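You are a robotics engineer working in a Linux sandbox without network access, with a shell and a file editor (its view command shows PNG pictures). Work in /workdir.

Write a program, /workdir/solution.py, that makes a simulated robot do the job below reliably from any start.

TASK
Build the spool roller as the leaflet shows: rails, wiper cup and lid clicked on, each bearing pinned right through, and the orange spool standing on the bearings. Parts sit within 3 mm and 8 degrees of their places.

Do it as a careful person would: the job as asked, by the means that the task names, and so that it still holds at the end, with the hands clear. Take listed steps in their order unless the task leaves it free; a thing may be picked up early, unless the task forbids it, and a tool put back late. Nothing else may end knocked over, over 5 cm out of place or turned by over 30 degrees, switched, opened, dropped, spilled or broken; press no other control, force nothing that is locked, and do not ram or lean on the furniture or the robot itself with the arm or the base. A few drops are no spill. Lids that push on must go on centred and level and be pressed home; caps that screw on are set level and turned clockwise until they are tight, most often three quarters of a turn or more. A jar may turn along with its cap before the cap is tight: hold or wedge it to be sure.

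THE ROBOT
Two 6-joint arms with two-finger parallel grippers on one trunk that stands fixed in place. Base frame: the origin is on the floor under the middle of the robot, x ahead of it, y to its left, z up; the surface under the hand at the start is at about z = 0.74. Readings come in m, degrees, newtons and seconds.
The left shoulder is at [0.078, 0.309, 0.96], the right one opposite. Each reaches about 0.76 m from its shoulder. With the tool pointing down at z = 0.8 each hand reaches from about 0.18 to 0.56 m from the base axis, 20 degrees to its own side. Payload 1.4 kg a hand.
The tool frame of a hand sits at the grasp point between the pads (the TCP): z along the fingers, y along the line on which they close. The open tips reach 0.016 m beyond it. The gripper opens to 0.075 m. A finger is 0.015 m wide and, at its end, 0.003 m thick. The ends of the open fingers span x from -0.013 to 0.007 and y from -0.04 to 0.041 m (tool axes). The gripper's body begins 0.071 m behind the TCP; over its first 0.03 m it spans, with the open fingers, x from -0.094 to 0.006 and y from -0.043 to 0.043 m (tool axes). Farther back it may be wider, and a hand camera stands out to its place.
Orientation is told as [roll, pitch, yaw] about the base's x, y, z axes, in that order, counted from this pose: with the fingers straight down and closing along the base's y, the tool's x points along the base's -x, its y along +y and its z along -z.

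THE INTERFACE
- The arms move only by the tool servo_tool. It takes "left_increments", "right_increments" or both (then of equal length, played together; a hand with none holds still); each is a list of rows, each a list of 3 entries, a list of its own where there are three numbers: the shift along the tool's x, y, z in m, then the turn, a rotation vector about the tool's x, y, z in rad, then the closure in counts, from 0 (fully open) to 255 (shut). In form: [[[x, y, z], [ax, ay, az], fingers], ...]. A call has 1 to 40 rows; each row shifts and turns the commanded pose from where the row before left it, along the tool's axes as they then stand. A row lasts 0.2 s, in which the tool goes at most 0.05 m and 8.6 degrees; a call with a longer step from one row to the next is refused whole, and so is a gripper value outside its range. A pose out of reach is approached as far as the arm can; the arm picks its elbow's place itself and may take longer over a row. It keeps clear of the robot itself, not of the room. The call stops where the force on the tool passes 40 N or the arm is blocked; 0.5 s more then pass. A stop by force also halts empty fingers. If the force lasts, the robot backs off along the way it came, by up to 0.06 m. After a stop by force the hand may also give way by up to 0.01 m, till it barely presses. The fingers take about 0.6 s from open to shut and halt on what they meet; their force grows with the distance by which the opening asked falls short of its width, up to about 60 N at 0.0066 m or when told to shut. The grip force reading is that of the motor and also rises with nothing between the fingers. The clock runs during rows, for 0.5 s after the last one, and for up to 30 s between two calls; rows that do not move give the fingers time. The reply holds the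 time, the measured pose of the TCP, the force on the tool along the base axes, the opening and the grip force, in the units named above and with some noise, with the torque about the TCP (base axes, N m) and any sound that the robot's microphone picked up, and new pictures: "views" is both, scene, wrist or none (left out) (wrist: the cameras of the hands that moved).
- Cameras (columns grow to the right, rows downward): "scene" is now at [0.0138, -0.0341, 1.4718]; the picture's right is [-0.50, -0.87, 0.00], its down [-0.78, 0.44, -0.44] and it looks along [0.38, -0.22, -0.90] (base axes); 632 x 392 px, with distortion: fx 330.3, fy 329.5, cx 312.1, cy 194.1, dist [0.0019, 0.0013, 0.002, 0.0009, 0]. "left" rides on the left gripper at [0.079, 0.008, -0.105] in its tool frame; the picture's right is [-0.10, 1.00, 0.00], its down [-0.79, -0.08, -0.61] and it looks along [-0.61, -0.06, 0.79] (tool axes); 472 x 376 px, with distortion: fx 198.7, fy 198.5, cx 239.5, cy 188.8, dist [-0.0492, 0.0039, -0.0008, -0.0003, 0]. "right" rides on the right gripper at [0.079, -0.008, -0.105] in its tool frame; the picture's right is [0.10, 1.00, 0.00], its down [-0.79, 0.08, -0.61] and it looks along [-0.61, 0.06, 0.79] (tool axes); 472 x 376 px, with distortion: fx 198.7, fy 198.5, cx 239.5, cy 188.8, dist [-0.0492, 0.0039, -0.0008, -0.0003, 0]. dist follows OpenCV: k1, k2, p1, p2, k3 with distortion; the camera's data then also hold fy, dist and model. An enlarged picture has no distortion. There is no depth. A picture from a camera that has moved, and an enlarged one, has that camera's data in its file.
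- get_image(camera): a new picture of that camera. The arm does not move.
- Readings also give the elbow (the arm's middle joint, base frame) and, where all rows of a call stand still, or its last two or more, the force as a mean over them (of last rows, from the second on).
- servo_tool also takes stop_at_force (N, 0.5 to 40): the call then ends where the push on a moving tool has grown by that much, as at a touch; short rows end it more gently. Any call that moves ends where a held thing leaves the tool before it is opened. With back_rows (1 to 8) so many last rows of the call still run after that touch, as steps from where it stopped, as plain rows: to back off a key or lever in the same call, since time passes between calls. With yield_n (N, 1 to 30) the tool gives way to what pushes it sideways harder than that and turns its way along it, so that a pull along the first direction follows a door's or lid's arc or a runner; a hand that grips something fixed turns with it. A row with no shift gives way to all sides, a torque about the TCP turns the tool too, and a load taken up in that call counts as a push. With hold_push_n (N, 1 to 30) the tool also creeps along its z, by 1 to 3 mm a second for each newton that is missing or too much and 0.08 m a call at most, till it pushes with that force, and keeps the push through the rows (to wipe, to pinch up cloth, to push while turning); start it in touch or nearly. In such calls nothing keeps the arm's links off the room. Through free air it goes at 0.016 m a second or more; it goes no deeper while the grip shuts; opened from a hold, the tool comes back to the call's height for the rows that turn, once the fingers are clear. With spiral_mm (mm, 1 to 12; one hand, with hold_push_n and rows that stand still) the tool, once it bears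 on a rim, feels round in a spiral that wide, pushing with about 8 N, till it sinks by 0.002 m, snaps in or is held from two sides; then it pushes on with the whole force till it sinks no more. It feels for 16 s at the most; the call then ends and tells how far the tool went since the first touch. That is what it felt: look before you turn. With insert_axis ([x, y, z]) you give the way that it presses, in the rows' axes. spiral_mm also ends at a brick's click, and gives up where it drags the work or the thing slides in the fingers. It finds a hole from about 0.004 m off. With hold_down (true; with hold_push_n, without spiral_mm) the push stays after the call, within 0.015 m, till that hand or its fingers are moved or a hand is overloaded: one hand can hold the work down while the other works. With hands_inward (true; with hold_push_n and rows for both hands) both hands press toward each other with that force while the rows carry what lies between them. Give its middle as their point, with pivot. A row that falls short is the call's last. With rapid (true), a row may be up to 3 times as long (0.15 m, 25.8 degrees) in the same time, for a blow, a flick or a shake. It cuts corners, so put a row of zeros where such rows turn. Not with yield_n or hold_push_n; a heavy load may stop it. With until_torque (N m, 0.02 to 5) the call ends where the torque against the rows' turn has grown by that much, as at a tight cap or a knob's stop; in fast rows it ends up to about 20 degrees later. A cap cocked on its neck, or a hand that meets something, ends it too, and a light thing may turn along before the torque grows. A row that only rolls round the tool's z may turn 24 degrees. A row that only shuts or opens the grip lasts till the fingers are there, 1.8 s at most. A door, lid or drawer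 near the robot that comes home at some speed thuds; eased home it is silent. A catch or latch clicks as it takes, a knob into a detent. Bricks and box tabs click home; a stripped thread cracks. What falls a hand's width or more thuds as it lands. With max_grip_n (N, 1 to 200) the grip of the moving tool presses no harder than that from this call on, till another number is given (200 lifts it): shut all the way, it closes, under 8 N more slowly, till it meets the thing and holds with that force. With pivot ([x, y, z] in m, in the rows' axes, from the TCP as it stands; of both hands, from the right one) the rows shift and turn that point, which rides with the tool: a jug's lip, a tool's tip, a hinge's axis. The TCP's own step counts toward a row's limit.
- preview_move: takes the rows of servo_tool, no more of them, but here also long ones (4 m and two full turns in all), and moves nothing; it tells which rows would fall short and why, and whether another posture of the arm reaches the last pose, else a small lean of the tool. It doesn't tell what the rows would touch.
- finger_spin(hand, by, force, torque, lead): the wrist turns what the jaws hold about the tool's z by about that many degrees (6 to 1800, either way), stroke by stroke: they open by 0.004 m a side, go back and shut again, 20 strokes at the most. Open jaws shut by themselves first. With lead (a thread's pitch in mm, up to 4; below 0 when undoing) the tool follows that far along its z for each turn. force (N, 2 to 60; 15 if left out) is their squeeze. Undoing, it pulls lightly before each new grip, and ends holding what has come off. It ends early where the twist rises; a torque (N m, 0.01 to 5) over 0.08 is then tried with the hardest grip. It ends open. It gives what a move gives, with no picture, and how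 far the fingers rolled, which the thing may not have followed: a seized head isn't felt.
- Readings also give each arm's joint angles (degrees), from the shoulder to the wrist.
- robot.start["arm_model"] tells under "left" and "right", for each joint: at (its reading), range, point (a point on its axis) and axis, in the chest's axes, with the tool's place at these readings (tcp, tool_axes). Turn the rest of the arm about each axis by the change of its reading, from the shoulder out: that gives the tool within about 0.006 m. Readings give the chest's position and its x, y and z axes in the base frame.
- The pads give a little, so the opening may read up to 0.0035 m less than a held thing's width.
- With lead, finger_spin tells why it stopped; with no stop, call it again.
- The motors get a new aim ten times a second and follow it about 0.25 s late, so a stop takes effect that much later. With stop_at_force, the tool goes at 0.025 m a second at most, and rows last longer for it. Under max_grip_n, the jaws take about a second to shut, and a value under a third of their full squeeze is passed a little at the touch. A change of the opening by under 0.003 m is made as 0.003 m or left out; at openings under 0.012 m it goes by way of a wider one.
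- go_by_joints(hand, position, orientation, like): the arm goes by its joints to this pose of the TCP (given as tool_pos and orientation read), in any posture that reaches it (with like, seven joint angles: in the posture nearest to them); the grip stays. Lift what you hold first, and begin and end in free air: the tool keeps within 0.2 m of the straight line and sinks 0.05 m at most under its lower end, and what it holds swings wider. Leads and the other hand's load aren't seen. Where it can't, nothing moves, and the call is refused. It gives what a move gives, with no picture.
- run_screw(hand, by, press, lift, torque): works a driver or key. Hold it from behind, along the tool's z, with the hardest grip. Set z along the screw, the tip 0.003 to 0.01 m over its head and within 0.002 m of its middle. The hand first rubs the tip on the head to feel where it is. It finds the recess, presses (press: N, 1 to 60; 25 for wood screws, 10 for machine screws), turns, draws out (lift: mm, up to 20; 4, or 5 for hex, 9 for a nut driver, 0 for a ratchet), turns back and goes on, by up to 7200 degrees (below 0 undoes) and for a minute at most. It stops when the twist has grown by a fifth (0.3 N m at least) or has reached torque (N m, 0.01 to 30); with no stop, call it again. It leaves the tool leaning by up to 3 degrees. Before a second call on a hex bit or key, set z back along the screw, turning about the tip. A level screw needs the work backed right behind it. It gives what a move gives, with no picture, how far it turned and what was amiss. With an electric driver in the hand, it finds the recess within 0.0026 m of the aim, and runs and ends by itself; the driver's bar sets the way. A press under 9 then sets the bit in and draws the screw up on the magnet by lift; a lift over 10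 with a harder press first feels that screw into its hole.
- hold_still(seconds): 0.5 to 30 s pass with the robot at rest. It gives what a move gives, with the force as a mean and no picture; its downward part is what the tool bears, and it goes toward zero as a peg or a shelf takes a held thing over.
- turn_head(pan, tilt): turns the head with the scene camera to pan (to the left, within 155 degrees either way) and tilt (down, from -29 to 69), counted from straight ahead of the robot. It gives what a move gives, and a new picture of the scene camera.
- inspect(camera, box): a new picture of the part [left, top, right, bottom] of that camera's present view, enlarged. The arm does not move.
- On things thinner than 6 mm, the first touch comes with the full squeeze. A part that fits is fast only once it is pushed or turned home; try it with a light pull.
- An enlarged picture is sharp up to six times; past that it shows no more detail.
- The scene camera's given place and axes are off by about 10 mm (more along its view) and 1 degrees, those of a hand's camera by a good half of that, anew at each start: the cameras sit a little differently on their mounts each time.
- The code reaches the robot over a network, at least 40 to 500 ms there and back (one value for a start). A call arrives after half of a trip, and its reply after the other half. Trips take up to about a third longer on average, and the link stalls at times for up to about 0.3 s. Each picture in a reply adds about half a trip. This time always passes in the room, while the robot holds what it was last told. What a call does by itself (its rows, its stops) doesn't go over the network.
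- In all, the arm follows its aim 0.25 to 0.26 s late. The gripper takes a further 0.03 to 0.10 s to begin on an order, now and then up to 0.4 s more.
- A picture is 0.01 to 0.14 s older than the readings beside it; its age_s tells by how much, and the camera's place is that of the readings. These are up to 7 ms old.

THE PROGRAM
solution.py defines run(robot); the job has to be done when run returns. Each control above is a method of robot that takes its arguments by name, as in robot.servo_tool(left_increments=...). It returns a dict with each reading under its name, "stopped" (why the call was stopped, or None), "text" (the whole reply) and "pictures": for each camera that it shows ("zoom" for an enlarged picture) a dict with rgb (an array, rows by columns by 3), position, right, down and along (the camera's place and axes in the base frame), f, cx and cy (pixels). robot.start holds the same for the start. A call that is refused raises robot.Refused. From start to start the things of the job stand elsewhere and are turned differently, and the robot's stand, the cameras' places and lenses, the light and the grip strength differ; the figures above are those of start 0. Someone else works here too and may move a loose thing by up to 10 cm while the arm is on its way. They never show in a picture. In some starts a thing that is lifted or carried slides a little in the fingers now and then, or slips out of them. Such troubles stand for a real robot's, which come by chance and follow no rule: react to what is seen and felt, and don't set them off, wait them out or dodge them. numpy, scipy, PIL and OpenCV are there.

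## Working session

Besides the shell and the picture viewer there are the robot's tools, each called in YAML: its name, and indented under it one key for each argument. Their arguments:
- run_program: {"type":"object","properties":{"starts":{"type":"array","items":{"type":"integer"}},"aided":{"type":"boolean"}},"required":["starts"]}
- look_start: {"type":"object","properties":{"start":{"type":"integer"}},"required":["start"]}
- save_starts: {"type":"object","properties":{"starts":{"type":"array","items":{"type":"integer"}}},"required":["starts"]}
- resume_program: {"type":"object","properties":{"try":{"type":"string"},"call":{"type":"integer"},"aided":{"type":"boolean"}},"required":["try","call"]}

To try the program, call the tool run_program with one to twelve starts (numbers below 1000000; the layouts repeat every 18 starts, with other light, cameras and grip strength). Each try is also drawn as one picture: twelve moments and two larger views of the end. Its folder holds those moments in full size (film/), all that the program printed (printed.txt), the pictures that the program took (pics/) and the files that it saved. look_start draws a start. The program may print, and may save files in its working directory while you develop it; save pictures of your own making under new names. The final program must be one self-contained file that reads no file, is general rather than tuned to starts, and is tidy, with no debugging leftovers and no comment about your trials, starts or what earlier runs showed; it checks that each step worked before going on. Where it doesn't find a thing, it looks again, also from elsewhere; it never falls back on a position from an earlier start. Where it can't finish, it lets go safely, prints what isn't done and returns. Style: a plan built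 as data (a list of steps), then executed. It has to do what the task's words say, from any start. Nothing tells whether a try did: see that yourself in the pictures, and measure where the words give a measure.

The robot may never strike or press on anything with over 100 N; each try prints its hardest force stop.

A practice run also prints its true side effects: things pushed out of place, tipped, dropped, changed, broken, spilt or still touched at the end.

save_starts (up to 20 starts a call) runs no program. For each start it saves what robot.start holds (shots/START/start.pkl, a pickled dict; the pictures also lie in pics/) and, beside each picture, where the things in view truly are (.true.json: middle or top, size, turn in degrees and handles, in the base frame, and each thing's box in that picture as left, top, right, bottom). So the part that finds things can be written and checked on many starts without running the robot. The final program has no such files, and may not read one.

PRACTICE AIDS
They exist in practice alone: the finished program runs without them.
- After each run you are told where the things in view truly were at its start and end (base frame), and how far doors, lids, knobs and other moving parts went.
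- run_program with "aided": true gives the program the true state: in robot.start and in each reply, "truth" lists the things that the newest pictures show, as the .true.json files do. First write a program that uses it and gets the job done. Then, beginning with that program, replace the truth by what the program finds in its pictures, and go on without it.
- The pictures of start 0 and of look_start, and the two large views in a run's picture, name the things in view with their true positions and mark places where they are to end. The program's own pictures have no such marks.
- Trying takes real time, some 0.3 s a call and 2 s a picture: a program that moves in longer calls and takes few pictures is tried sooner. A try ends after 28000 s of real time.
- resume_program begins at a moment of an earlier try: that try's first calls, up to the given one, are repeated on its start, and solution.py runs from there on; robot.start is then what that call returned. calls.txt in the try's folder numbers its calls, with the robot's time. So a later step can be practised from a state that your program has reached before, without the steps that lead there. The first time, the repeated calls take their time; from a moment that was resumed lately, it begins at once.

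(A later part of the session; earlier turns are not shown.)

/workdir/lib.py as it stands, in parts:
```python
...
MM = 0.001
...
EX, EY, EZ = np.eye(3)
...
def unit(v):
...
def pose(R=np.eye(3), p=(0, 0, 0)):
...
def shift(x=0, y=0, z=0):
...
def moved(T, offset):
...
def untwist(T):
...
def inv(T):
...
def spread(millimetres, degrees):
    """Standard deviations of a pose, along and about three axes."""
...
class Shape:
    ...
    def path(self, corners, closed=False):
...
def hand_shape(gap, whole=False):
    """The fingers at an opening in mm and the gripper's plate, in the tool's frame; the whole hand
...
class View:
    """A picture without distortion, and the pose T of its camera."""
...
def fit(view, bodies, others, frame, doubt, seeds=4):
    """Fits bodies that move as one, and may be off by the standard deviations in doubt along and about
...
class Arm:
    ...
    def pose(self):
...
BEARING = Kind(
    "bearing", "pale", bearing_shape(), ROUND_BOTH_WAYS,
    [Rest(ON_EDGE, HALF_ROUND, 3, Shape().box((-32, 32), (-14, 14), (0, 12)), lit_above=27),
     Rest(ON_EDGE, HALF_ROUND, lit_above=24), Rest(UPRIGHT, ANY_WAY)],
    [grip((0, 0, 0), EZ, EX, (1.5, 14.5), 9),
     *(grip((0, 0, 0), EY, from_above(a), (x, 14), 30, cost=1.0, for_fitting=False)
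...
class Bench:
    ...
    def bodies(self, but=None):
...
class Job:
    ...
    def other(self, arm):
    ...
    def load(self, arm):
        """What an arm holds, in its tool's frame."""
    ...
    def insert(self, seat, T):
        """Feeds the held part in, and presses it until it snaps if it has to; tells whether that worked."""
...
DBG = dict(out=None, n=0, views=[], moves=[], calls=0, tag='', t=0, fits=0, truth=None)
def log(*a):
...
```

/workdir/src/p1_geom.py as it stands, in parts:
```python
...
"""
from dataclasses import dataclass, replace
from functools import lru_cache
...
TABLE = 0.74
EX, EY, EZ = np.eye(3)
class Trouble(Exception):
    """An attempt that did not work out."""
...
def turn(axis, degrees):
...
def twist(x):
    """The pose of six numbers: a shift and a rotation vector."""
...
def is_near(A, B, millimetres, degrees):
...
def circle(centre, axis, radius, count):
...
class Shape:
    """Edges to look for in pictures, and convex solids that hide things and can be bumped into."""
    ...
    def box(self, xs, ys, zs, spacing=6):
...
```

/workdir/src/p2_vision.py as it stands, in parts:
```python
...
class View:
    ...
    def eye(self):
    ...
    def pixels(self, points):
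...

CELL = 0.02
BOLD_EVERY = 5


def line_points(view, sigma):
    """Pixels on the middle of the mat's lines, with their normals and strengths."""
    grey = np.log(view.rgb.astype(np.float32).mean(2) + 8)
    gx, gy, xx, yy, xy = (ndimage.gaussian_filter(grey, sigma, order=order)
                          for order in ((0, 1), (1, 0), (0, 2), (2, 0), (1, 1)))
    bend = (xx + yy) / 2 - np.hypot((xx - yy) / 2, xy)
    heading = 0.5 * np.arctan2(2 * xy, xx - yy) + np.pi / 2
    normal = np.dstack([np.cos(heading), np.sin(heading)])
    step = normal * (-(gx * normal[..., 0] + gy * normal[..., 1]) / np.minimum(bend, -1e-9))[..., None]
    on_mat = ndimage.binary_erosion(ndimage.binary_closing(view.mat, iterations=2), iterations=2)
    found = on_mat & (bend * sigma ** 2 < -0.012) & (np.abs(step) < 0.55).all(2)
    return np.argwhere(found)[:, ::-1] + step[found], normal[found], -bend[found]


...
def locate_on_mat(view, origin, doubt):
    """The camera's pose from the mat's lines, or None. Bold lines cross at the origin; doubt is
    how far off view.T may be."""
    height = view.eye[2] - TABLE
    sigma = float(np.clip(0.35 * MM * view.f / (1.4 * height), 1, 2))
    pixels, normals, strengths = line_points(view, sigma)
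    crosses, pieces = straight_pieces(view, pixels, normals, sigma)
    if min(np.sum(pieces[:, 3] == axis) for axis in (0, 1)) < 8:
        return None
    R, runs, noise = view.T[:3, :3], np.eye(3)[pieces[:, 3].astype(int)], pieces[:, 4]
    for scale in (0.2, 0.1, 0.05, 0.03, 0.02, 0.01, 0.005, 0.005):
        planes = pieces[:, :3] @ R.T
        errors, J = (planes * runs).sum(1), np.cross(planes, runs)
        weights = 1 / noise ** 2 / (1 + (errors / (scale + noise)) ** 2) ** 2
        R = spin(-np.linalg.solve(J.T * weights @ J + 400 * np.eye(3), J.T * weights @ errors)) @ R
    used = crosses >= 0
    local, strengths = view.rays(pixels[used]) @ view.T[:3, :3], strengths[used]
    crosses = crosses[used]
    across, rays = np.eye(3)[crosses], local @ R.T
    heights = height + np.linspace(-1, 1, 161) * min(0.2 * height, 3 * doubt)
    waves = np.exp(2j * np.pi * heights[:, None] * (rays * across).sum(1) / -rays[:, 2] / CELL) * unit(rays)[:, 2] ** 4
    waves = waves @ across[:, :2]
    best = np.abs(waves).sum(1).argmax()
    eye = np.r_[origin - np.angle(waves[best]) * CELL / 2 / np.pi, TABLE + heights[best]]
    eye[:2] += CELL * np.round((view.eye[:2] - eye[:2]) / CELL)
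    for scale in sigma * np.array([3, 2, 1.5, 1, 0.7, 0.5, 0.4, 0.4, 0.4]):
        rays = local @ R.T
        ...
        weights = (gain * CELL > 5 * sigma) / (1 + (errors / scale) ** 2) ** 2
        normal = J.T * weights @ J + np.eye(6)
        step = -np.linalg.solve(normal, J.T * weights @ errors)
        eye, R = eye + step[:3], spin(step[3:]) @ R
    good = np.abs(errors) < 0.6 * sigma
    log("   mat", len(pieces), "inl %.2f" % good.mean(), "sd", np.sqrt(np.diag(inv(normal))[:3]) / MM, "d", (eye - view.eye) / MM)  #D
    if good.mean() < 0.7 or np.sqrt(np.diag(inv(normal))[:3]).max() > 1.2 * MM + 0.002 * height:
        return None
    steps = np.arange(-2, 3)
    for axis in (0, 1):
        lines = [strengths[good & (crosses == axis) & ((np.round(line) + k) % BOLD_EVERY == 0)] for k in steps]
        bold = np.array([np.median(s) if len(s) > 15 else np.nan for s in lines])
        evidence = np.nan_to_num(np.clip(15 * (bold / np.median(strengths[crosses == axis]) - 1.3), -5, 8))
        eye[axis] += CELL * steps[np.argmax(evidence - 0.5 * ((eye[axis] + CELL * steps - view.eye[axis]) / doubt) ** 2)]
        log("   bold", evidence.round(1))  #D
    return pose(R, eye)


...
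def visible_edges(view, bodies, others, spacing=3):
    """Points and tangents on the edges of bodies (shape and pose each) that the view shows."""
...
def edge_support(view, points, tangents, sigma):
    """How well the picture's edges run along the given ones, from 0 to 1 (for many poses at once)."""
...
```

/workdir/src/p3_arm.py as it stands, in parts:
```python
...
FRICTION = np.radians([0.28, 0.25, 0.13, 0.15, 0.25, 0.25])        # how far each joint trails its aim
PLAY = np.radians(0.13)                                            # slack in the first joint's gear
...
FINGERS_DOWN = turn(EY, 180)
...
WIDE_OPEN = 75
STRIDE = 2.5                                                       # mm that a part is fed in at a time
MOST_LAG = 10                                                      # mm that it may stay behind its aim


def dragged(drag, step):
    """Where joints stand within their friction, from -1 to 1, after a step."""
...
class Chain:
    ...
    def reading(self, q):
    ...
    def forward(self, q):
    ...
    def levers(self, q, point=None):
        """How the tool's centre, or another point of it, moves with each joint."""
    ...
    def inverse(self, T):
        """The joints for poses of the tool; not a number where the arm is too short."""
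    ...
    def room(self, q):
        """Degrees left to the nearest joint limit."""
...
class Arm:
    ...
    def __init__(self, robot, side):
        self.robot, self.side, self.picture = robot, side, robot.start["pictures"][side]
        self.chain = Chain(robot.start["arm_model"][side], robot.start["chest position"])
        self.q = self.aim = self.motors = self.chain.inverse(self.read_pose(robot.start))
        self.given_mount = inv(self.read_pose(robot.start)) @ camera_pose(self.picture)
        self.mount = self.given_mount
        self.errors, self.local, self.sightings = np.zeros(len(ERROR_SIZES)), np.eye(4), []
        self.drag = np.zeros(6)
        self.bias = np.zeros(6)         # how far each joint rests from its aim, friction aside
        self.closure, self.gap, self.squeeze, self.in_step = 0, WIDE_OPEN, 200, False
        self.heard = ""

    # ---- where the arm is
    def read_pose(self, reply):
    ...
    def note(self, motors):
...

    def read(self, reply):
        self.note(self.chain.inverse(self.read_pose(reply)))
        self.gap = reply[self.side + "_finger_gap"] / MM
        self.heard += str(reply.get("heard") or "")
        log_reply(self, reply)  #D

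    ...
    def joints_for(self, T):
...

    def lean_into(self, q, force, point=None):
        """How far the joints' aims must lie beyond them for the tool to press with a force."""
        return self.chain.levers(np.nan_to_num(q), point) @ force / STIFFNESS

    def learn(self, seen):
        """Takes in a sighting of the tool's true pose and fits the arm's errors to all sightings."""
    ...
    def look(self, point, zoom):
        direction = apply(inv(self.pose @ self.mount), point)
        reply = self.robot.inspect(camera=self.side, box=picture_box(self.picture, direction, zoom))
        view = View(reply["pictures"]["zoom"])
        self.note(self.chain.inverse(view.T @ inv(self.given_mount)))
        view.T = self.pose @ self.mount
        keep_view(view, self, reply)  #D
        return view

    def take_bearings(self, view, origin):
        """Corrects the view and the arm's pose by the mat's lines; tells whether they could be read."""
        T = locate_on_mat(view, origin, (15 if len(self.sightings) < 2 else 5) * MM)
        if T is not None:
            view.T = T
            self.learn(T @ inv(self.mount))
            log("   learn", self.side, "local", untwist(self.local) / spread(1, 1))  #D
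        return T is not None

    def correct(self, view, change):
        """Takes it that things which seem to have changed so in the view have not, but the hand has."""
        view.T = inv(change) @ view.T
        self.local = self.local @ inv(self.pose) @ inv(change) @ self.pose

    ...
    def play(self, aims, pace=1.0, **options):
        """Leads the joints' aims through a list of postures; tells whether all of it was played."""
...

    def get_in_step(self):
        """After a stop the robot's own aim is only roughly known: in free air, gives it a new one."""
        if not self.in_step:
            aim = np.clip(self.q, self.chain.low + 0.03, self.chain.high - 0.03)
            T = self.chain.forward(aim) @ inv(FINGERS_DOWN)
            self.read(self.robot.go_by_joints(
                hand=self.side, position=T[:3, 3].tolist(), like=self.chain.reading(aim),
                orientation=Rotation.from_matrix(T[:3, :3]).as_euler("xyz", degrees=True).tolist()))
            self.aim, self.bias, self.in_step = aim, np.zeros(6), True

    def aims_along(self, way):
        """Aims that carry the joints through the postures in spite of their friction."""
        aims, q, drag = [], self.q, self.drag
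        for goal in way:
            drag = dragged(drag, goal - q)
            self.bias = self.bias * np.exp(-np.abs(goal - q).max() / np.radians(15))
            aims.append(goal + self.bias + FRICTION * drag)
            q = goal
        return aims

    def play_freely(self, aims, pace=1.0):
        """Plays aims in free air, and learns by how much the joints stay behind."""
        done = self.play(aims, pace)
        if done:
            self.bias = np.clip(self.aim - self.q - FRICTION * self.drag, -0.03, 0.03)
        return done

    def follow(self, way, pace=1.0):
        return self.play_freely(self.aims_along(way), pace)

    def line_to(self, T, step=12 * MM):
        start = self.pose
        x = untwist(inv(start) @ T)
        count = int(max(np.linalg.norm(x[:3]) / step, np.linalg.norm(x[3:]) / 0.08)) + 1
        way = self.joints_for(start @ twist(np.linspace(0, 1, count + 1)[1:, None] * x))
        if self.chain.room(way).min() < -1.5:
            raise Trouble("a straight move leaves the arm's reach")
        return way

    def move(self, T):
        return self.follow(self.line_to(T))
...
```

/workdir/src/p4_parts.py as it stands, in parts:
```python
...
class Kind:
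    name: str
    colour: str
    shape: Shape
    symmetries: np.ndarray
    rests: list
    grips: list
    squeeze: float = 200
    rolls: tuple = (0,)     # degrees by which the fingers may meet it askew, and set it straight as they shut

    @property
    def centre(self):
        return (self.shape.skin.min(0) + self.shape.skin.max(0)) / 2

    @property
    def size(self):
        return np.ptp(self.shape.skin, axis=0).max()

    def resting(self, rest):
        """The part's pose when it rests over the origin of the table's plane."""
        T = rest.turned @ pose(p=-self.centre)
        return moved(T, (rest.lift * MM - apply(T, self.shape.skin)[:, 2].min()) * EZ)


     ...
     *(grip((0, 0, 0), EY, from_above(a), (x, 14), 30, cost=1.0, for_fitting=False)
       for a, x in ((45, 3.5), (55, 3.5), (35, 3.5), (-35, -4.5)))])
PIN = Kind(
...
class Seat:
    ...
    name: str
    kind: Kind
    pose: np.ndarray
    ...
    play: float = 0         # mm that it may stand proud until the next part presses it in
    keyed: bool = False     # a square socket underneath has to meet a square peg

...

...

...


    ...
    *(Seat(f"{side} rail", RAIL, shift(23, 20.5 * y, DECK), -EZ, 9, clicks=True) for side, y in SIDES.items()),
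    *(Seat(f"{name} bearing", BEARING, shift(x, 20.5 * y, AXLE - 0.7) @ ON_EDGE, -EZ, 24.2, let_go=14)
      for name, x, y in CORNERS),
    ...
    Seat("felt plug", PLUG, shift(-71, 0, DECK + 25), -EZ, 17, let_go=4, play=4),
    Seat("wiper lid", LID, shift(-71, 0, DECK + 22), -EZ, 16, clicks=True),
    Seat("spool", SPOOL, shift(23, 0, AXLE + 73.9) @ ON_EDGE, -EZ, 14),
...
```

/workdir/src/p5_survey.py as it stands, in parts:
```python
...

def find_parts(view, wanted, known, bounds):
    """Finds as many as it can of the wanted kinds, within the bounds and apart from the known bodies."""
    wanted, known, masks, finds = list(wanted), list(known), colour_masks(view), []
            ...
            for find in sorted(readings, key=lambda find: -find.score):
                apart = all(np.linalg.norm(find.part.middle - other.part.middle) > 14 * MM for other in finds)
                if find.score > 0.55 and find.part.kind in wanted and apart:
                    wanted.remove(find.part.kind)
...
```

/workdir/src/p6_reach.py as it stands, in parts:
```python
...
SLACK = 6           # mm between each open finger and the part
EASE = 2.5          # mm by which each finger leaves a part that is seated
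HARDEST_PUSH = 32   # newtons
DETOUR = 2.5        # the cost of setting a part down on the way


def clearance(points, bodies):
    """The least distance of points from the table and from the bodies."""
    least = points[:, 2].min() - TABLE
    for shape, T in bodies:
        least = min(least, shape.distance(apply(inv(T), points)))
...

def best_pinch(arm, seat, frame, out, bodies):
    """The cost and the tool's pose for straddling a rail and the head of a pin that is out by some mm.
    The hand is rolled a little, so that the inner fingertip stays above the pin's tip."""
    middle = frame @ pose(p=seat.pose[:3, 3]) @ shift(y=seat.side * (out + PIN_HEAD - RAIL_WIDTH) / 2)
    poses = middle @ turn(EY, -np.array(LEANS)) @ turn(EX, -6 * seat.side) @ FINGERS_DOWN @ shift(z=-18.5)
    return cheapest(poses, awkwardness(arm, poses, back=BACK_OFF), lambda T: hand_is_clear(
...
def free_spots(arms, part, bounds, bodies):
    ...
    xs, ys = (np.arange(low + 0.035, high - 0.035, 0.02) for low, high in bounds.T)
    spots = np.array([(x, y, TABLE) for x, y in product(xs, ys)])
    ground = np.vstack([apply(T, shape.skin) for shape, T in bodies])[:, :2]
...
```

```bash
cd /workdir
cat > /tmp/inhand.py <<'E'
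import sys,glob,re; sys.path.insert(0,'/workdir'); sys.path.insert(0,'/workdir/dev')
import os; os.chdir('/tmp')
from lib import *
for f in sorted(glob.glob('/workdir/runs/028_start20*/v/*.pkl')):
    d=pickle.load(open(f,'rb'))
    if 'bearing' not in d['tag'] or not 7<d['gap']<9.5: continue
    v=View(d['picture']); v.T=d['T']; tool=d['tool']; hand=(hand_shape(round(d['gap'])),tool)
    down = unit(-tool[2, :3] * (1, 0, 1)); frame = tool @ shift(z=8) @ pose(np.c_[np.cross(EY, down), EY, down])
    s=f[-14:-4]+' f%4.0f'%v.f
    for slid in (0,12):
        held=moved(tool@BEARING.grips[0].hold,-frame[:3,2]*slid*MM)
        a=fit(v,[(BEARING.shape,held)],[hand],frame,spread((1,0.1,1),(0.2,0.2,0.2)))
        sunk=frame@shift(z=10)@inv(frame)
        b=fit(v,[(BEARING.shape,sunk@held)],[hand],frame,spread((1,0.1,4),(0.2,0.2,0.2)))
        x=lambda c:(untwist(inv(frame)@c@frame)[:3]/MM).round(1)
        s+=' | %.2f n%3d %s  %.2f n%3d %s'%(a.match,a.count,x(a.change),b.match,b.count,x(b.change@sunk))
    print(s)
E
python3 /tmp/inhand.py
```

```text
t207/v/019 f 237 | 0.59 n 64 [-0.5 -0.  -0.4]  0.42 n 91 [-0.   0.  10.5] | 0.70 n 71 [-0.1 -0.  -0. ]  0.64 n 59 [-0.2 -0.   8.1]
t207/v/020 f 463 | 0.69 n159 [-2.   0.1 -1.3]  0.66 n166 [-1.3  0.1 -1.9] | 0.48 n131 [-0.8  0.1 -0.5]  0.70 n188 [-0.5  0.1 10.4]
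t207/v/023 f 237 | 0.79 n 67 [ 0.1 -0.   0.1]  0.58 n 80 [-0. -0.  8.] | 0.64 n 88 [-0.3 -0.  -0.2]  0.80 n 68 [ 0.1 -0.  12. ]
t207/v/024 f 464 | 0.76 n209 [0.2 0.  0. ]  0.74 n204 [-0.6  0.   1.8] | 0.46 n210 [1.6 0.1 0.9]  0.76 n209 [ 0.3  0.  11.9]
t207/v/027 f 237 | 0.66 n 70 [ 0.2 -0.   0.1]  0.62 n 73 [-0.6 -0.   2.2] | 0.68 n 69 [ 0.5 -0.   0.4]  0.65 n 63 [-0.  -0.  10.2]
t207/v/028 f 463 | 0.54 n199 [-0.1 -0.  -0.4]  0.67 n369 [ 0.1  0.2 17.7] | 0.55 n126 [-0.3  0.  -0.3]  0.56 n123 [-0.6  0.  -0.3]
t207/v/031 f 237 | 0.83 n 69 [ 0.1 -0.   0.1]  0.62 n 91 [ 0.1 -0.  11.1] | 0.77 n 82 [0.  0.  0.2]  0.87 n 63 [-0.  0.  9.]
t207/v/032 f 464 | 0.67 n180 [-1.6  0.1 -0.6]  0.71 n184 [-1.   0.1 -2. ] | 0.52 n164 [-0.7  0.  -0.2]  0.68 n187 [-0.5  0.1  9.2]
t209/v/021 f 237 | 0.68 n 76 [ 0.8 -0.   0.6]  0.68 n 97 [ 0.2  0.  12.2] | 0.65 n 68 [-0.4 -0.  -0.4]  0.65 n 67 [-0.6 -0.   0. ]
t209/v/022 f 462 | 0.70 n197 [-0.5  0.1  0.2]  0.71 n193 [-0.9  0.   0.9] | 0.53 n163 [ 1.1 -0.1  1.2]  0.70 n196 [-0.5  0.1 12.3]
t209/v/025 f 237 | 0.82 n 67 [ 0.1 -0.   0.1]  0.77 n 69 [-0.7 -0.   2.6] | 0.65 n 92 [ 0.3 -0.   0.1]  0.82 n 69 [ 0.2 -0.  11.9]
t209/v/026 f 464 | 0.70 n199 [-0.1  0.   0.1]  0.71 n197 [-0.6  0.   0.8] | 0.44 n163 [-0.8 -0.  -0.6]  0.70 n199 [-0.1  0.  12. ]
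t209/v/027 f 237 | 0.77 n 66 [ 0.1 -0.   0.1]  0.75 n 67 [-0.8 -0.   2.2] | 0.62 n 88 [-0.1 -0.  -0.1]  0.79 n 66 [ 0.1 -0.  11.9]
t209/v/028 f 464 | 0.73 n199 [-0.1  0.   0. ]  0.74 n195 [-0.9  0.   1.8] | 0.50 n171 [-0.3 -0.  -0.3]  0.73 n199 [-0.  0. 12.]
t209/v/031 f 237 | 0.62 n 96 [-0.5  0.  -0.5]  0.44 n118 [-0.1  0.   6.1] | 0.57 n 83 [ 0.1  0.  -0. ]  0.62 n 98 [-0.   0.  10.6]
t209/v/032 f 464 | 0.53 n194 [-0.4 -0.1 -0.9]  0.63 n402 [ 1.6  0.  24.6] | 0.48 n162 [ 0.   0.1 -0.2]  0.53 n195 [-0.  -0.  10.6]
t209/v/033 f 237 | 0.49 n 95 [-0.7 -0.  -0.5]  0.30 n125 [-0.2 -0.   8.1] | 0.57 n 80 [ 0.1 -0.   0.1]  0.57 n 76 [-0.8 -0.   2.7]
t209/v/034 f 237 | 0.60 n 95 [-0.6 -0.  -0.2]  0.61 n 96 [-0.9 -0.   0.3] | 0.60 n 83 [ 0.4 -0.   0.3]  0.60 n 97 [-0.3 -0.  11.3]
t209/v/035 f 237 | 0.59 n 96 [-0.5  0.  -0.4]  0.59 n 96 [-0.7  0.   0. ] | 0.45 n 74 [-0.1 -0.  -0. ]  0.58 n 98 [-0.1  0.  11.1]
t209/v/036 f 237 | 0.49 n 96 [-0.6 -0.  -0.4]  0.23 n128 [-0.   0.   9.2] | 0.55 n 83 [ 0.2 -0.   0.3]  0.49 n 98 [-0.1 -0.  10.7]
t209/v/044 f 217 | 0.79 n 67 [-0.1 -0.   0.2]  0.80 n 68 [-0.7 -0.   1.1] | 0.58 n 67 [ 0.1 -0.   0. ]  0.79 n 67 [-0.1 -0.  12.2]
t209/v/045 f 217 | 0.67 n 68 [ 0.  -0.   0.2]  0.67 n 72 [-0.6 -0.   1.7] | 0.63 n 65 [-0.2 -0.  -0.1]  0.68 n 66 [ 0.  -0.  11.3]
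t209/v/046 f 217 | 0.73 n 68 [-0.  -0.   0.1]  0.79 n 71 [-0.7 -0.   1.5] | 0.58 n 65 [-0. -0. -0.]  0.71 n 80 [-0.4 -0.   6.6]
t209/v/047 f 237 | 0.65 n106 [ 0.1 -0.   0.3]  0.67 n102 [-0.8 -0.   1.9] | 0.54 n 80 [-0. -0.  0.]  0.66 n104 [-0.2 -0.  12.9]
t209/v/048 f 237 | 0.59 n106 [ 0.2 -0.   0.4]  0.59 n102 [-0.7 -0.   1.8] | 0.56 n 74 [-0.5 -0.  -0.3]  0.59 n105 [-0.  -0.  12.8]
t209/v/049 f 459 | 0.53 n207 [-0.1 -0.1  0.6]  0.56 n205 [-0.7 -0.1  1.5] | 0.49 n126 [-0.9  0.  -0.6]  0.57 n122 [-1.3 -0.  -3.4]
```

```bash
cd /workdir && cat dev/t_find.py dev/t_plan.py; grep -h "  found" runs/028_start20*/log.txt | awk '{k=$2; for(i=1;i<=NF;i++) if($i=="z") s=$(i-1); a[k]=a[k]" "s} END{for(k in a) print k,a[k]}'; grep -h "  found" runs/028_start20*/log.txt | awk '{for(i=1;i<=NF;i++) if($i=="z") s=$(i-1); if(s<0.68) print}' | cut -c1-100
```

```text
import sys; sys.path.insert(0,'/workdir/dev')
from data import *
import lib
ALL=[BASE]+[s.kind for s in PLAN]
ims=[]
for f in (FOLDERS if len(sys.argv)<2 else [FOLDERS[int(k)] for k in sys.argv[1:]]):
    t=time.time(); o,v=bench_view(Replay(f),0); L=layout(f); log('#####',L)
    T=locate_on_mat(v,np.zeros(2),1.0); T[:2,3]=v.T[:2,3]; o.T=v.T=T; B=mat_bounds(v)
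    leaf=find_leaflet(o,B); t1=time.time()
    finds=find_parts(v,ALL,[leaf],B+[(-.07,-.1),(.01,.15)])
    tr=truth(L); base=[x for x in finds if x.part.kind is BASE]
    off=np.r_[base[0].part.pose[:2,3]-BASES[L],0] if base else np.zeros(3); out=[]
    for x in finds:
        c=[np.array(t_['centre']) for t_ in tr if x.part.kind.name in t_['name']]; e=min(c,key=lambda c:np.linalg.norm(c+off-x.part.middle))+off-x.part.middle
        out.append('%s %.2f %.0f%s'%(x.part.kind.name[:3],x.score,np.linalg.norm(e)/MM,'h' if x.holders else ''))
    print(L,len(finds),'%.0f+%.0fs'%(t1-t,time.time()-t1),'|'.join(out))
    pickle.dump(([(x.part.kind.name,moved(x.part.pose,-off),[moved(T,-off) for s,T in x.holders]) for x in finds],moved(leaf[1],-off)),open("/workdir/dev/found_%d.pkl"%L,"wb"))
    im=overlay(v,[x.part.body for x in finds],[]); im=overlay(v,[leaf],[],im,(255,0,255))
    for x in finds:
        for s,T in x.holders:
            for h in s.hulls: cv2.polylines(im,[cv2.convexHull(v.pixels(apply(T,h)).astype(np.int32))],True,(0,255,255))
    ims.append(im)
cv2.imwrite('/tmp/m.png',ims[0])
import sys; sys.path.insert(0,'/workdir/dev')
from data import *
class R: pass
def world(L,leaf_dx=.14):
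    r=R(); r.start=pickle.load(open('/workdir/shots/%d/start.pkl'%L,'rb')); arms=[Arm(r,h) for h in SIDES]
    parts=[]; fixed=[]
    for t in truth(L):
        c=np.array(t['centre']); n=t['name']; on=pose(p=(c[0],c[1],TABLE))
        def put(kind,k,yaw):
            rest=kind.rests[k]; G=on@turn(EZ,yaw); parts.append(Part(kind,G@kind.resting(rest)))
            if rest.holder: fixed.append((rest.holder,G))
        if 'roller base' in n: base=on
        if 'rail' in n: put(RAIL,int(t['tilt']>45),t['yaw']+90 if t['tilt']<45 else -18)
        if 'bearing' in n: put(BEARING,0,0)
        if 'pin' in n: put(PIN,0,0)
        if 'wiper cup' in n: put(CUP,0,0)
        if 'wiper lid' in n: put(LID,0,0)
        if 'plug' in n: put(PLUG,0,0)
        if 'spool' in n: put(SPOOL,0,5)
    if L<12:
        found,leaf=pickle.load(open('/workdir/dev/found_%d.pkl'%L,'rb')); K={k.name:k for k in KINDS}
        parts=[Part(K[n],T) for n,T,h in found if n!='base']; fixed=[(K[n].rests[0].holder,H) for n,T,h in found for H in h]
    fixed+=[(leaflet_shape(),base@shift(leaf_dx*1000,60,0)),(BASE.shape,base)]
    return arms,parts,fixed,base,np.array(BASES[L])+[(-.19,-.305),(.16,.305)]
if __name__=='__main__':
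  for L in map(int,sys.argv[1:]):
    arms,parts,fixed,base,bounds=world(L); out=[]; t0=time.time()
    if len(parts)!=14: print(L,'parts',len(parts))
    for seat in PLAN:
        desc=''
        for it in range(4):
            cands=[p for p in parts if p.kind is seat.kind]; t=time.time()
            if not cands: break
            others=lambda p:[q.body for q in parts if q is not p]+fixed
            cs=[c for p in cands if (c:=plan_carry(arms,p,seat,base,[],others(p)))]
            if not cs or min(c.cost for c in cs)>7: cs=[c for p in cands if (c:=plan_carry(arms,p,seat,base,free_spots(arms,p,bounds,others(p)),others(p)))]
            if not cs: desc+='FAIL'; parts.remove(cands[0]); break
            c=min(cs,key=lambda c:c.cost); T1=best_pick(c.arm,seat.kind,c.part.pose,c.grip,others(c.part),seat.kind.rolls)[1]
            T2=best_fitting(c.arm,seat,base,c.grip,others(c.part))[1] if c.stop is None else best_pick(c.arm,seat.kind,c.stop,c.grip,others(c.part))[1]
            desc+='%s%.0f(%.0f,%.0f)'%(c.arm.side[0].upper(),c.cost,angle(T1[:3,2],-EZ),angle(T2[:3,2],-EZ))+('[%.0fs]'%(time.time()-t) if time.time()-t>8 else '')
            if c.stop is None: parts.remove(c.part); break
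            c.part.pose=c.stop; desc+='>'
        fixed.append((seat.kind.shape,base@seat.pose)); out.append(seat.kind.name[:2]+':'+desc)
    print(L,'%.0fs'%(time.time()-t0),' '.join(out),flush=True)
base  0.90 0.87
lid  0.86 0.88 0.88 0.87 0.87 0.87 0.87 0.87 0.76 0.77 0.76 0.76
rail  0.88 0.81 0.88 0.87
spool  0.77 0.74 0.75 0.74 0.74 0.75 0.74 0.74 0.80 0.75 0.75 0.75
bearing  0.70 0.69 0.69 0.66 0.65 0.64 0.64 0.62 0.59 0.59 0.72
pin  0.75 0.75 0.72 0.71 0.67 0.70 0.55 0.74 0.73 0.72 0.71 0.69 0.68 0.61 0.60 0.64 0.56 0.63
cup  0.79 0.79 0.80 0.79 0.79 0.78 0.79 0.79 0.79 0.79 0.80 0.80
plug  0.68 0.68 0.67 0.70 0.68 0.67 0.68 0.68 0.73 0.73 0.72 0.73
  found bearing [342.54 187.21 757.99] 0.66 z [ 0.03 -1.   -0.  ]
  found pin [457.47 260.23 759.  ] 0.67 z [-0.15 -0.99 -0.  ]
  found plug [459.76 112.91 752.98] 0.67 z [-0. -0.  1.]
  found plug [459.68 113.   752.99] 0.67 z [-0. -0.  1.]
  found pin [533.93 272.29 747.09] 0.55 z [ 0.97  0.16 -0.16]
  found bearing [410.55  87.83 757.99] 0.65 z [ 0.01 -1.   -0.  ]
  found bearing [475.55  87.59 758.  ] 0.64 z [ 0.1 -1.  -0. ]
  found bearing [347.82  87.78 757.99] 0.64 z [-0.01 -1.   -0.  ]
  found bearing [283.53  87.64 757.99] 0.62 z [-0. -1. -0.]
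  found bearing [441.6  179.34 758.  ] 0.59 z [ 0.17 -0.99  0.  ]
  found pin [397.65 168.29 759.  ] 0.61 z [-0.17 -0.99 -0.  ]
  found pin [ 526.58 -145.99  759.  ] 0.60 z [ 0.94  0.34 -0.  ]
  found bearing [345.12 178.32 758.  ] 0.59 z [ 0.03 -1.    0.  ]
  found pin [301.79 163.17 759.  ] 0.64 z [ 0. -1.  0.]
  found pin [397.83 162.18 759.  ] 0.56 z [-0.15 -0.99  0.  ]
  found pin [297.83 161.18 759.  ] 0.63 z [-0.33 -0.94 -0.  ]
```

```bash
cd /workdir && cp -r src src_028 && python3 - <<'E'
import re
def sub(f,a,b,cnt=1):
    s=open(f).read(); assert s.count(a)>=1,(f,a[:60]); assert cnt!=1 or s.count(a)==1,(f,a[:60],s.count(a)); open(f,'w').write(s.replace(a,b))
# ---- vision
f='src/p2_vision.py'
sub(f,'CELL = 0.02\nBOLD_EVERY = 5\n','CELL = 0.02\n')
sub(f,'with their normals and strengths."""','with their normals."""')
sub(f,'step[found], normal[found], -bend[found]','step[found], normal[found]')
sub(f,'''    """The camera's pose from the mat's lines, or None. Bold lines cross at the origin; doubt is
    how far off view.T may be."""''','''    """The camera's pose from the mat's lines, or None. Two lines cross at the origin; the pose is
    the one within half a cell of view.T, whose height may be off by the doubt."""''')
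sub(f,'pixels, normals, strengths = line_points','pixels, normals = line_points')
sub(f,'''    local, strengths = view.rays(pixels[used]) @ view.T[:3, :3], strengths[used]
    crosses = crosses[used]
    across, rays = np.eye(3)[crosses], local @ R.T''','''    local = view.rays(pixels[used]) @ view.T[:3, :3]
    across, rays = np.eye(3)[crosses[used]], local @ R.T''')
s=open(f).read(); a=s.index('    steps = np.arange(-2, 3)\n'); b=s.index('    return pose(R, eye)'); open(f,'w').write(s[:a]+s[b:])
# ---- arm
f='src/p3_arm.py'
sub(f,'''MOST_LAG = 10                                                      # mm that it may stay behind its aim
''','''MOST_STRAIN = 12                                                   # mm that it may stay behind its aim
''')
sub(f,'''        self.heard = ""
''','''        self.clicks = 0                 # how many more snaps than pops it has heard
''')
sub(f,'''    def read(self, reply):
        self.note(self.chain.inverse(self.read_pose(reply)))
        self.gap = reply[self.side + "_finger_gap"] / MM
        self.heard += str(reply.get("heard") or "")
''','''    def listen(self, reply):
        heard = str(reply.get("heard"))
        self.clicks += heard.count("snap") - heard.count("pop")

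    def read(self, reply):
        self.note(self.chain.inverse(self.read_pose(reply)))
        self.gap = reply[self.side + "_finger_gap"] / MM
        self.listen(reply)
''')
sub(f,'''    def lean_into(''','''    def strain(self, offsets):
        """The mm by which offsets of the joints would shift the tool."""
        return np.linalg.norm(offsets @ self.chain.levers(self.q)) / MM

    def lean_into(''')
sub(f,'''        view = View(reply["pictures"]["zoom"])
''','''        view = View(reply["pictures"]["zoom"])
        self.listen(reply)
''')
s=open(f).read(); a=s.index('    def take_bearings'); b=s.index('    def correct(')
open(f,'w').write(s[:a]+'''    def take_bearings(self, view, origin, landmarks):
        """Corrects the view and the arm's pose by the mat's lines. While the arm is little known,
        landmarks tell which of the mat's cells is which."""
        unknown = len(self.sightings) < 3
        T = locate_on_mat(view, origin, (15 if unknown else 5) * MM)
        if T is None:
            return
        if unknown:
            points, tangents = visible_edges(view, landmarks, [self.hand()])
            if len(points) < 100:
                return
            view.T, steps = T, CELL * np.array([(x, y, 0) for x, y in product(range(-2, 3), repeat=2)])
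            support = edge_support(view, points - steps[:, None], tangents, 2)
            log("   cell", steps[support.argmax()], np.sort(support)[-3:])  #D
            T = moved(T, steps[support.argmax()])
        view.T = T
        self.learn(T @ inv(self.mount))
        log("   learn", self.side, "local", untwist(self.local) / spread(1, 1))  #D

'''+s[b:])
s=open(f).read(); a=s.index('    def get_in_step')
open(f,'w').write(s[:a]+'''    def get_in_step(self):
        """After a stop the robot's own aim is only roughly known: in free air, gives it a new one."""
        if self.in_step:
            return
        aim = np.clip(self.q, self.chain.low + 0.03, self.chain.high - 0.03)
        T = self.chain.forward(aim) @ inv(FINGERS_DOWN)
        with suppress(self.robot.Refused):
            self.read(self.robot.go_by_joints(
                hand=self.side, position=T[:3, 3].tolist(), like=self.chain.reading(aim),
                orientation=Rotation.from_matrix(T[:3, :3]).as_euler("xyz", degrees=True).tolist()))
            self.aim, self.bias, self.in_step = aim, np.zeros(6), True

    def aims_along(self, way):
        """Aims that carry the joints through the postures in spite of their friction."""
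        aims, q, drag = [], self.q, self.drag
        for goal in way:
            drag = dragged(drag, goal - q)
            self.bias = self.bias * np.exp(-self.strain(goal - q) / 120)
            aims.append(goal + self.bias + FRICTION * drag)
            q = goal
        return aims

    def play_freely(self, aims, pace=1.0):
        """Plays aims in free air, and learns by how much the joints stay behind them.
        Tells whether the arm got through without being held up."""
        if not self.play(aims, pace):
            return False
        behind = self.aim - self.q - FRICTION * self.drag
        free = self.strain(behind) < MOST_STRAIN
        self.bias = behind * free
        if not free: log("   held up", behind @ self.chain.levers(self.q) / MM)  #D
        return free

    def follow(self, way, pace=1.0):
        return self.play_freely(self.aims_along(way), pace)

    def move(self, T, pace=1.0):
        """Moves the tool along a straight line."""
        start = self.pose
        x = untwist(inv(start) @ T)
        count = int(max(np.linalg.norm(x[:3]) / (12 * MM), np.linalg.norm(x[3:]) / 0.08)) + 1
        way = self.joints_for(start @ twist(np.linspace(0, 1, count + 1)[1:, None] * x))
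        if self.chain.room(way).min() < -1.5:
            raise Trouble("a straight move leaves the arm's reach")
        return self.follow(way, pace)

    def aim_shifted(self, offset):
        return self.aim + np.diff(self.joints_for(moved(self.pose, [0 * offset, offset])), axis=0)[0]

    def nudge(self, offset):
        aim = self.aim_shifted(0.7 * offset)
        if np.isnan(aim).any():
            return False
        heading = np.sign(aim[0] - self.aim[0]) * min(1, abs(aim[0] - self.aim[0]) / np.radians(0.06))
        aim[0] += 0.7 * (PLAY * heading - abs(heading) * (self.motors[0] - self.q[0]))
        return self.play_freely([aim])

    def settle(self, T, point, tolerance, tries):
        """Moves to a pose and corrects until a point there is within the tolerance (mm along x, y, z).
        Tells whether the way was free."""
        free = is_near(self.pose, T, 2.5, 0.8) or self.move(T)
        for _ in range(tries):
            miss = self.miss(T, point)
            log("   settle", miss)  #D
            if not free or np.linalg.norm(miss / tolerance) < 1:
                break
            free = self.nudge(-miss * MM)
        return free

    def feed(self, T, point, way, rim, goal, twisting=0):
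        """Feeds a held part along a way towards the pose T, in short steps that each steer it back
        onto the line. Where it sticks it is wiggled, and then drawn back and tried anew. The part
        enters at rim mm from T, and the feed ends at goal mm from T. Gives the mm that are left."""
        ring = circle((0, 0, 0), way, 1, 5)
        fading = np.minimum(1, np.arange(8, 0, -1) / 4)[:, None]
        stalls = steered = tries = 0
        for k in range(60):
            miss = self.miss(T, point)
            left, strain = -miss @ way, self.strain(self.aim - self.q - self.bias)
            outside = left > rim - 1.2
            log("   feed left %.1f" % left, miss + left * way, "strain %.1f" % strain, "stalls", stalls, "rot", untwist(self.pose @ inv(T))[3:] * 57.3)  #D
            if left < goal + 1.5 * (stalls > 1):
                break
            if strain > MOST_STRAIN or outside and stalls > 2:
                rim, stalls, steered, tries = max(rim, left - 0.5), 0, 0, tries + 1
                if tries > 4 or not self.move(moved(T, -way * (left + 3.5) * MM)):
                    break
                continue
            astray = left > rim + 0.8 and np.linalg.norm(miss + left * way) > 0.8 and steered < 4
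            step = 0.3 if astray else 1.2 if outside and stalls else min(STRIDE, left - goal + 1.5)
            here, ahead = self.joints_for(moved(T, -np.outer((left, left - step), way) * MM))
            aims = [self.aim + 0.6 * (here - self.q) + ahead - here]
            if stalls:
                wiggle = ring[(np.arange(8) + k) % 5] * fading
                poses = moved(self.chain.forward(aims[0]), wiggle * min(4, 1.5 + stalls) * MM)
                aims = [*self.chain.inverse(poses @ turn(EZ, twisting * wiggle @ ring[0])), *aims]
            if np.isnan(aims).any() or not self.play(aims):
                break
            reached = -self.miss(T, point) @ way
            stalls = stalls + 1 if reached < rim + 0.8 and left - reached < 0.4 * step else 0
            steered += astray
        return -self.miss(T, point) @ way

    def press(self, T, force, point, steps=1):
        """Aims at a pose, and beyond it so that a point there presses with a force."""
        q = self.joints_for(T)
        goal = self.aims_along([q])[0] + self.lean_into(q, force, point)
        return self.play(np.linspace(self.aim, goal, steps + 1)[1:])

    def click(self, T, point, way, clicks):
        """Presses harder and harder until it has heard so many clicks, and eases off; tells whether it has."""
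        for force in range(5, HARDEST_PUSH + 1, 3):
            if self.clicks >= clicks or not self.press(T, way * force, point, 2):
                break
            log("   press", force, self.miss(T, point), DBG["last"][self.side + "_ft_force"])  #D
        self.press(T, 0 * way, point, 4)
        return self.clicks >= clicks

    def set_fingers(self, gap, squeeze=200, offset=0 * EZ):
        """Brings the fingers to a gap in mm (0 shuts them), with at most the squeeze in newtons,
        while the hand shifts by the offset."""
        self.closure = round(255 * (1 - min(gap, WIDE_OPEN) / WIDE_OPEN))
        options = {"max_grip_n": squeeze} if squeeze != self.squeeze else {}
        self.squeeze = squeeze
        self.play([self.aim_shifted(offset) if offset.any() else self.aim] * 2, **options)


''')
sub(f,'''MOST_STRAIN = 12 ''','''HARDEST_PUSH = 32                                                  # newtons
MOST_STRAIN = 12 ''')
s=open(f).read()
a='HARDEST_PUSH = 32                                                  # newtons\n'
s=s.replace(a,''); s=s.replace('# mm that it may stay behind its aim\n','# mm that it may stay behind its aim\n'+a); open(f,'w').write(s)
sub('src/p1_geom.py','from dataclasses import','from contextlib import suppress\nfrom dataclasses import')
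# ---- parts
f='src/p4_parts.py'
sub(f,'''    rolls: tuple = (0,) ''','''    mirrors: bool = False   # it reflects its surroundings, so that its outline between the fingers can't be trusted
    rolls: tuple = (0,) ''')
sub(f,'''(35, 3.5), (-35, -4.5)))])''','''(35, 3.5), (-35, -4.5)))],
    mirrors=True)''')
sub(f,'''    keyed: bool = False ''','''    lead: float = 0         # mm of the travel that come before the tight fit
    keyed: bool = False ''')
sub(f,'-EZ, 24.2, let_go=14)','-EZ, 24.2, let_go=15)')
sub(f,'-EZ, 16, clicks=True)','-EZ, 16, clicks=True, lead=10)')
# ---- survey
f='src/p5_survey.py'
sub(f,'''def find_parts(view, wanted, known, bounds):
    """Finds as many as it can of the wanted kinds, within the bounds and apart from the known bodies."""''','''def find_parts(view, wanted, known, bounds, ruled_out):
    """Finds as many as it can of the wanted kinds within the bounds, apart from the known bodies and
    from the points that are ruled out."""''')
sub(f,'''                apart = all(np.linalg.norm(find.part.middle - other.part.middle) > 14 * MM for other in finds)
''','''                taken = ruled_out + [other.part.middle for other in finds]
                apart = all(np.linalg.norm(find.part.middle - point) > 14 * MM for point in taken)
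''')
# ---- reach
f='src/p6_reach.py'
sub(f,'HARDEST_PUSH = 32   # newtons\n','')
sub(f,'EASE = 2.5          # mm by which each finger leaves a part that is seated','EASE = 2.5          # mm by which each finger at least leaves a part that is seated')
sub(f,'''a part down on the way

''','''a part down on the way
CHEST = Shape().box((-200, 178), (-450, 450), (800, 868), 300), np.eye(4)

''')
sub(f,'''from the table and from the bodies."""
    least = points[:, 2].min() - TABLE
    for shape, T in bodies:''','''from the table, the robot's chest plate and the bodies."""
    least = points[:, 2].min() - TABLE
    for shape, T in (CHEST, *bodies):''')
sub(f,'def best_pinch(arm, seat, frame, out, bodies):','def best_pinch(arm, seat, frame, out, higher, bodies):')
sub(f,'''The hand is rolled a little, so that the inner fingertip stays above the pin's tip."""''','''The hand is rolled a little, so that the inner fingertip stays above the pin's tip, and it may be
    raised by some mm more."""''')
sub(f,'shift(z=-18.5)','shift(z=-19.8 - higher)')
sub(f,'''    spots = np.array([(x, y, TABLE) for x, y in product(xs, ys)])''','''    spots = np.array([(x, y, TABLE) for x, y in product(xs, ys) if x > 0.27])''')
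E
grep -n "def moved" -A2 src/p1_geom.py
```

```text
56:def moved(T, offset):
57-    return pose(p=offset) @ T
58-
```

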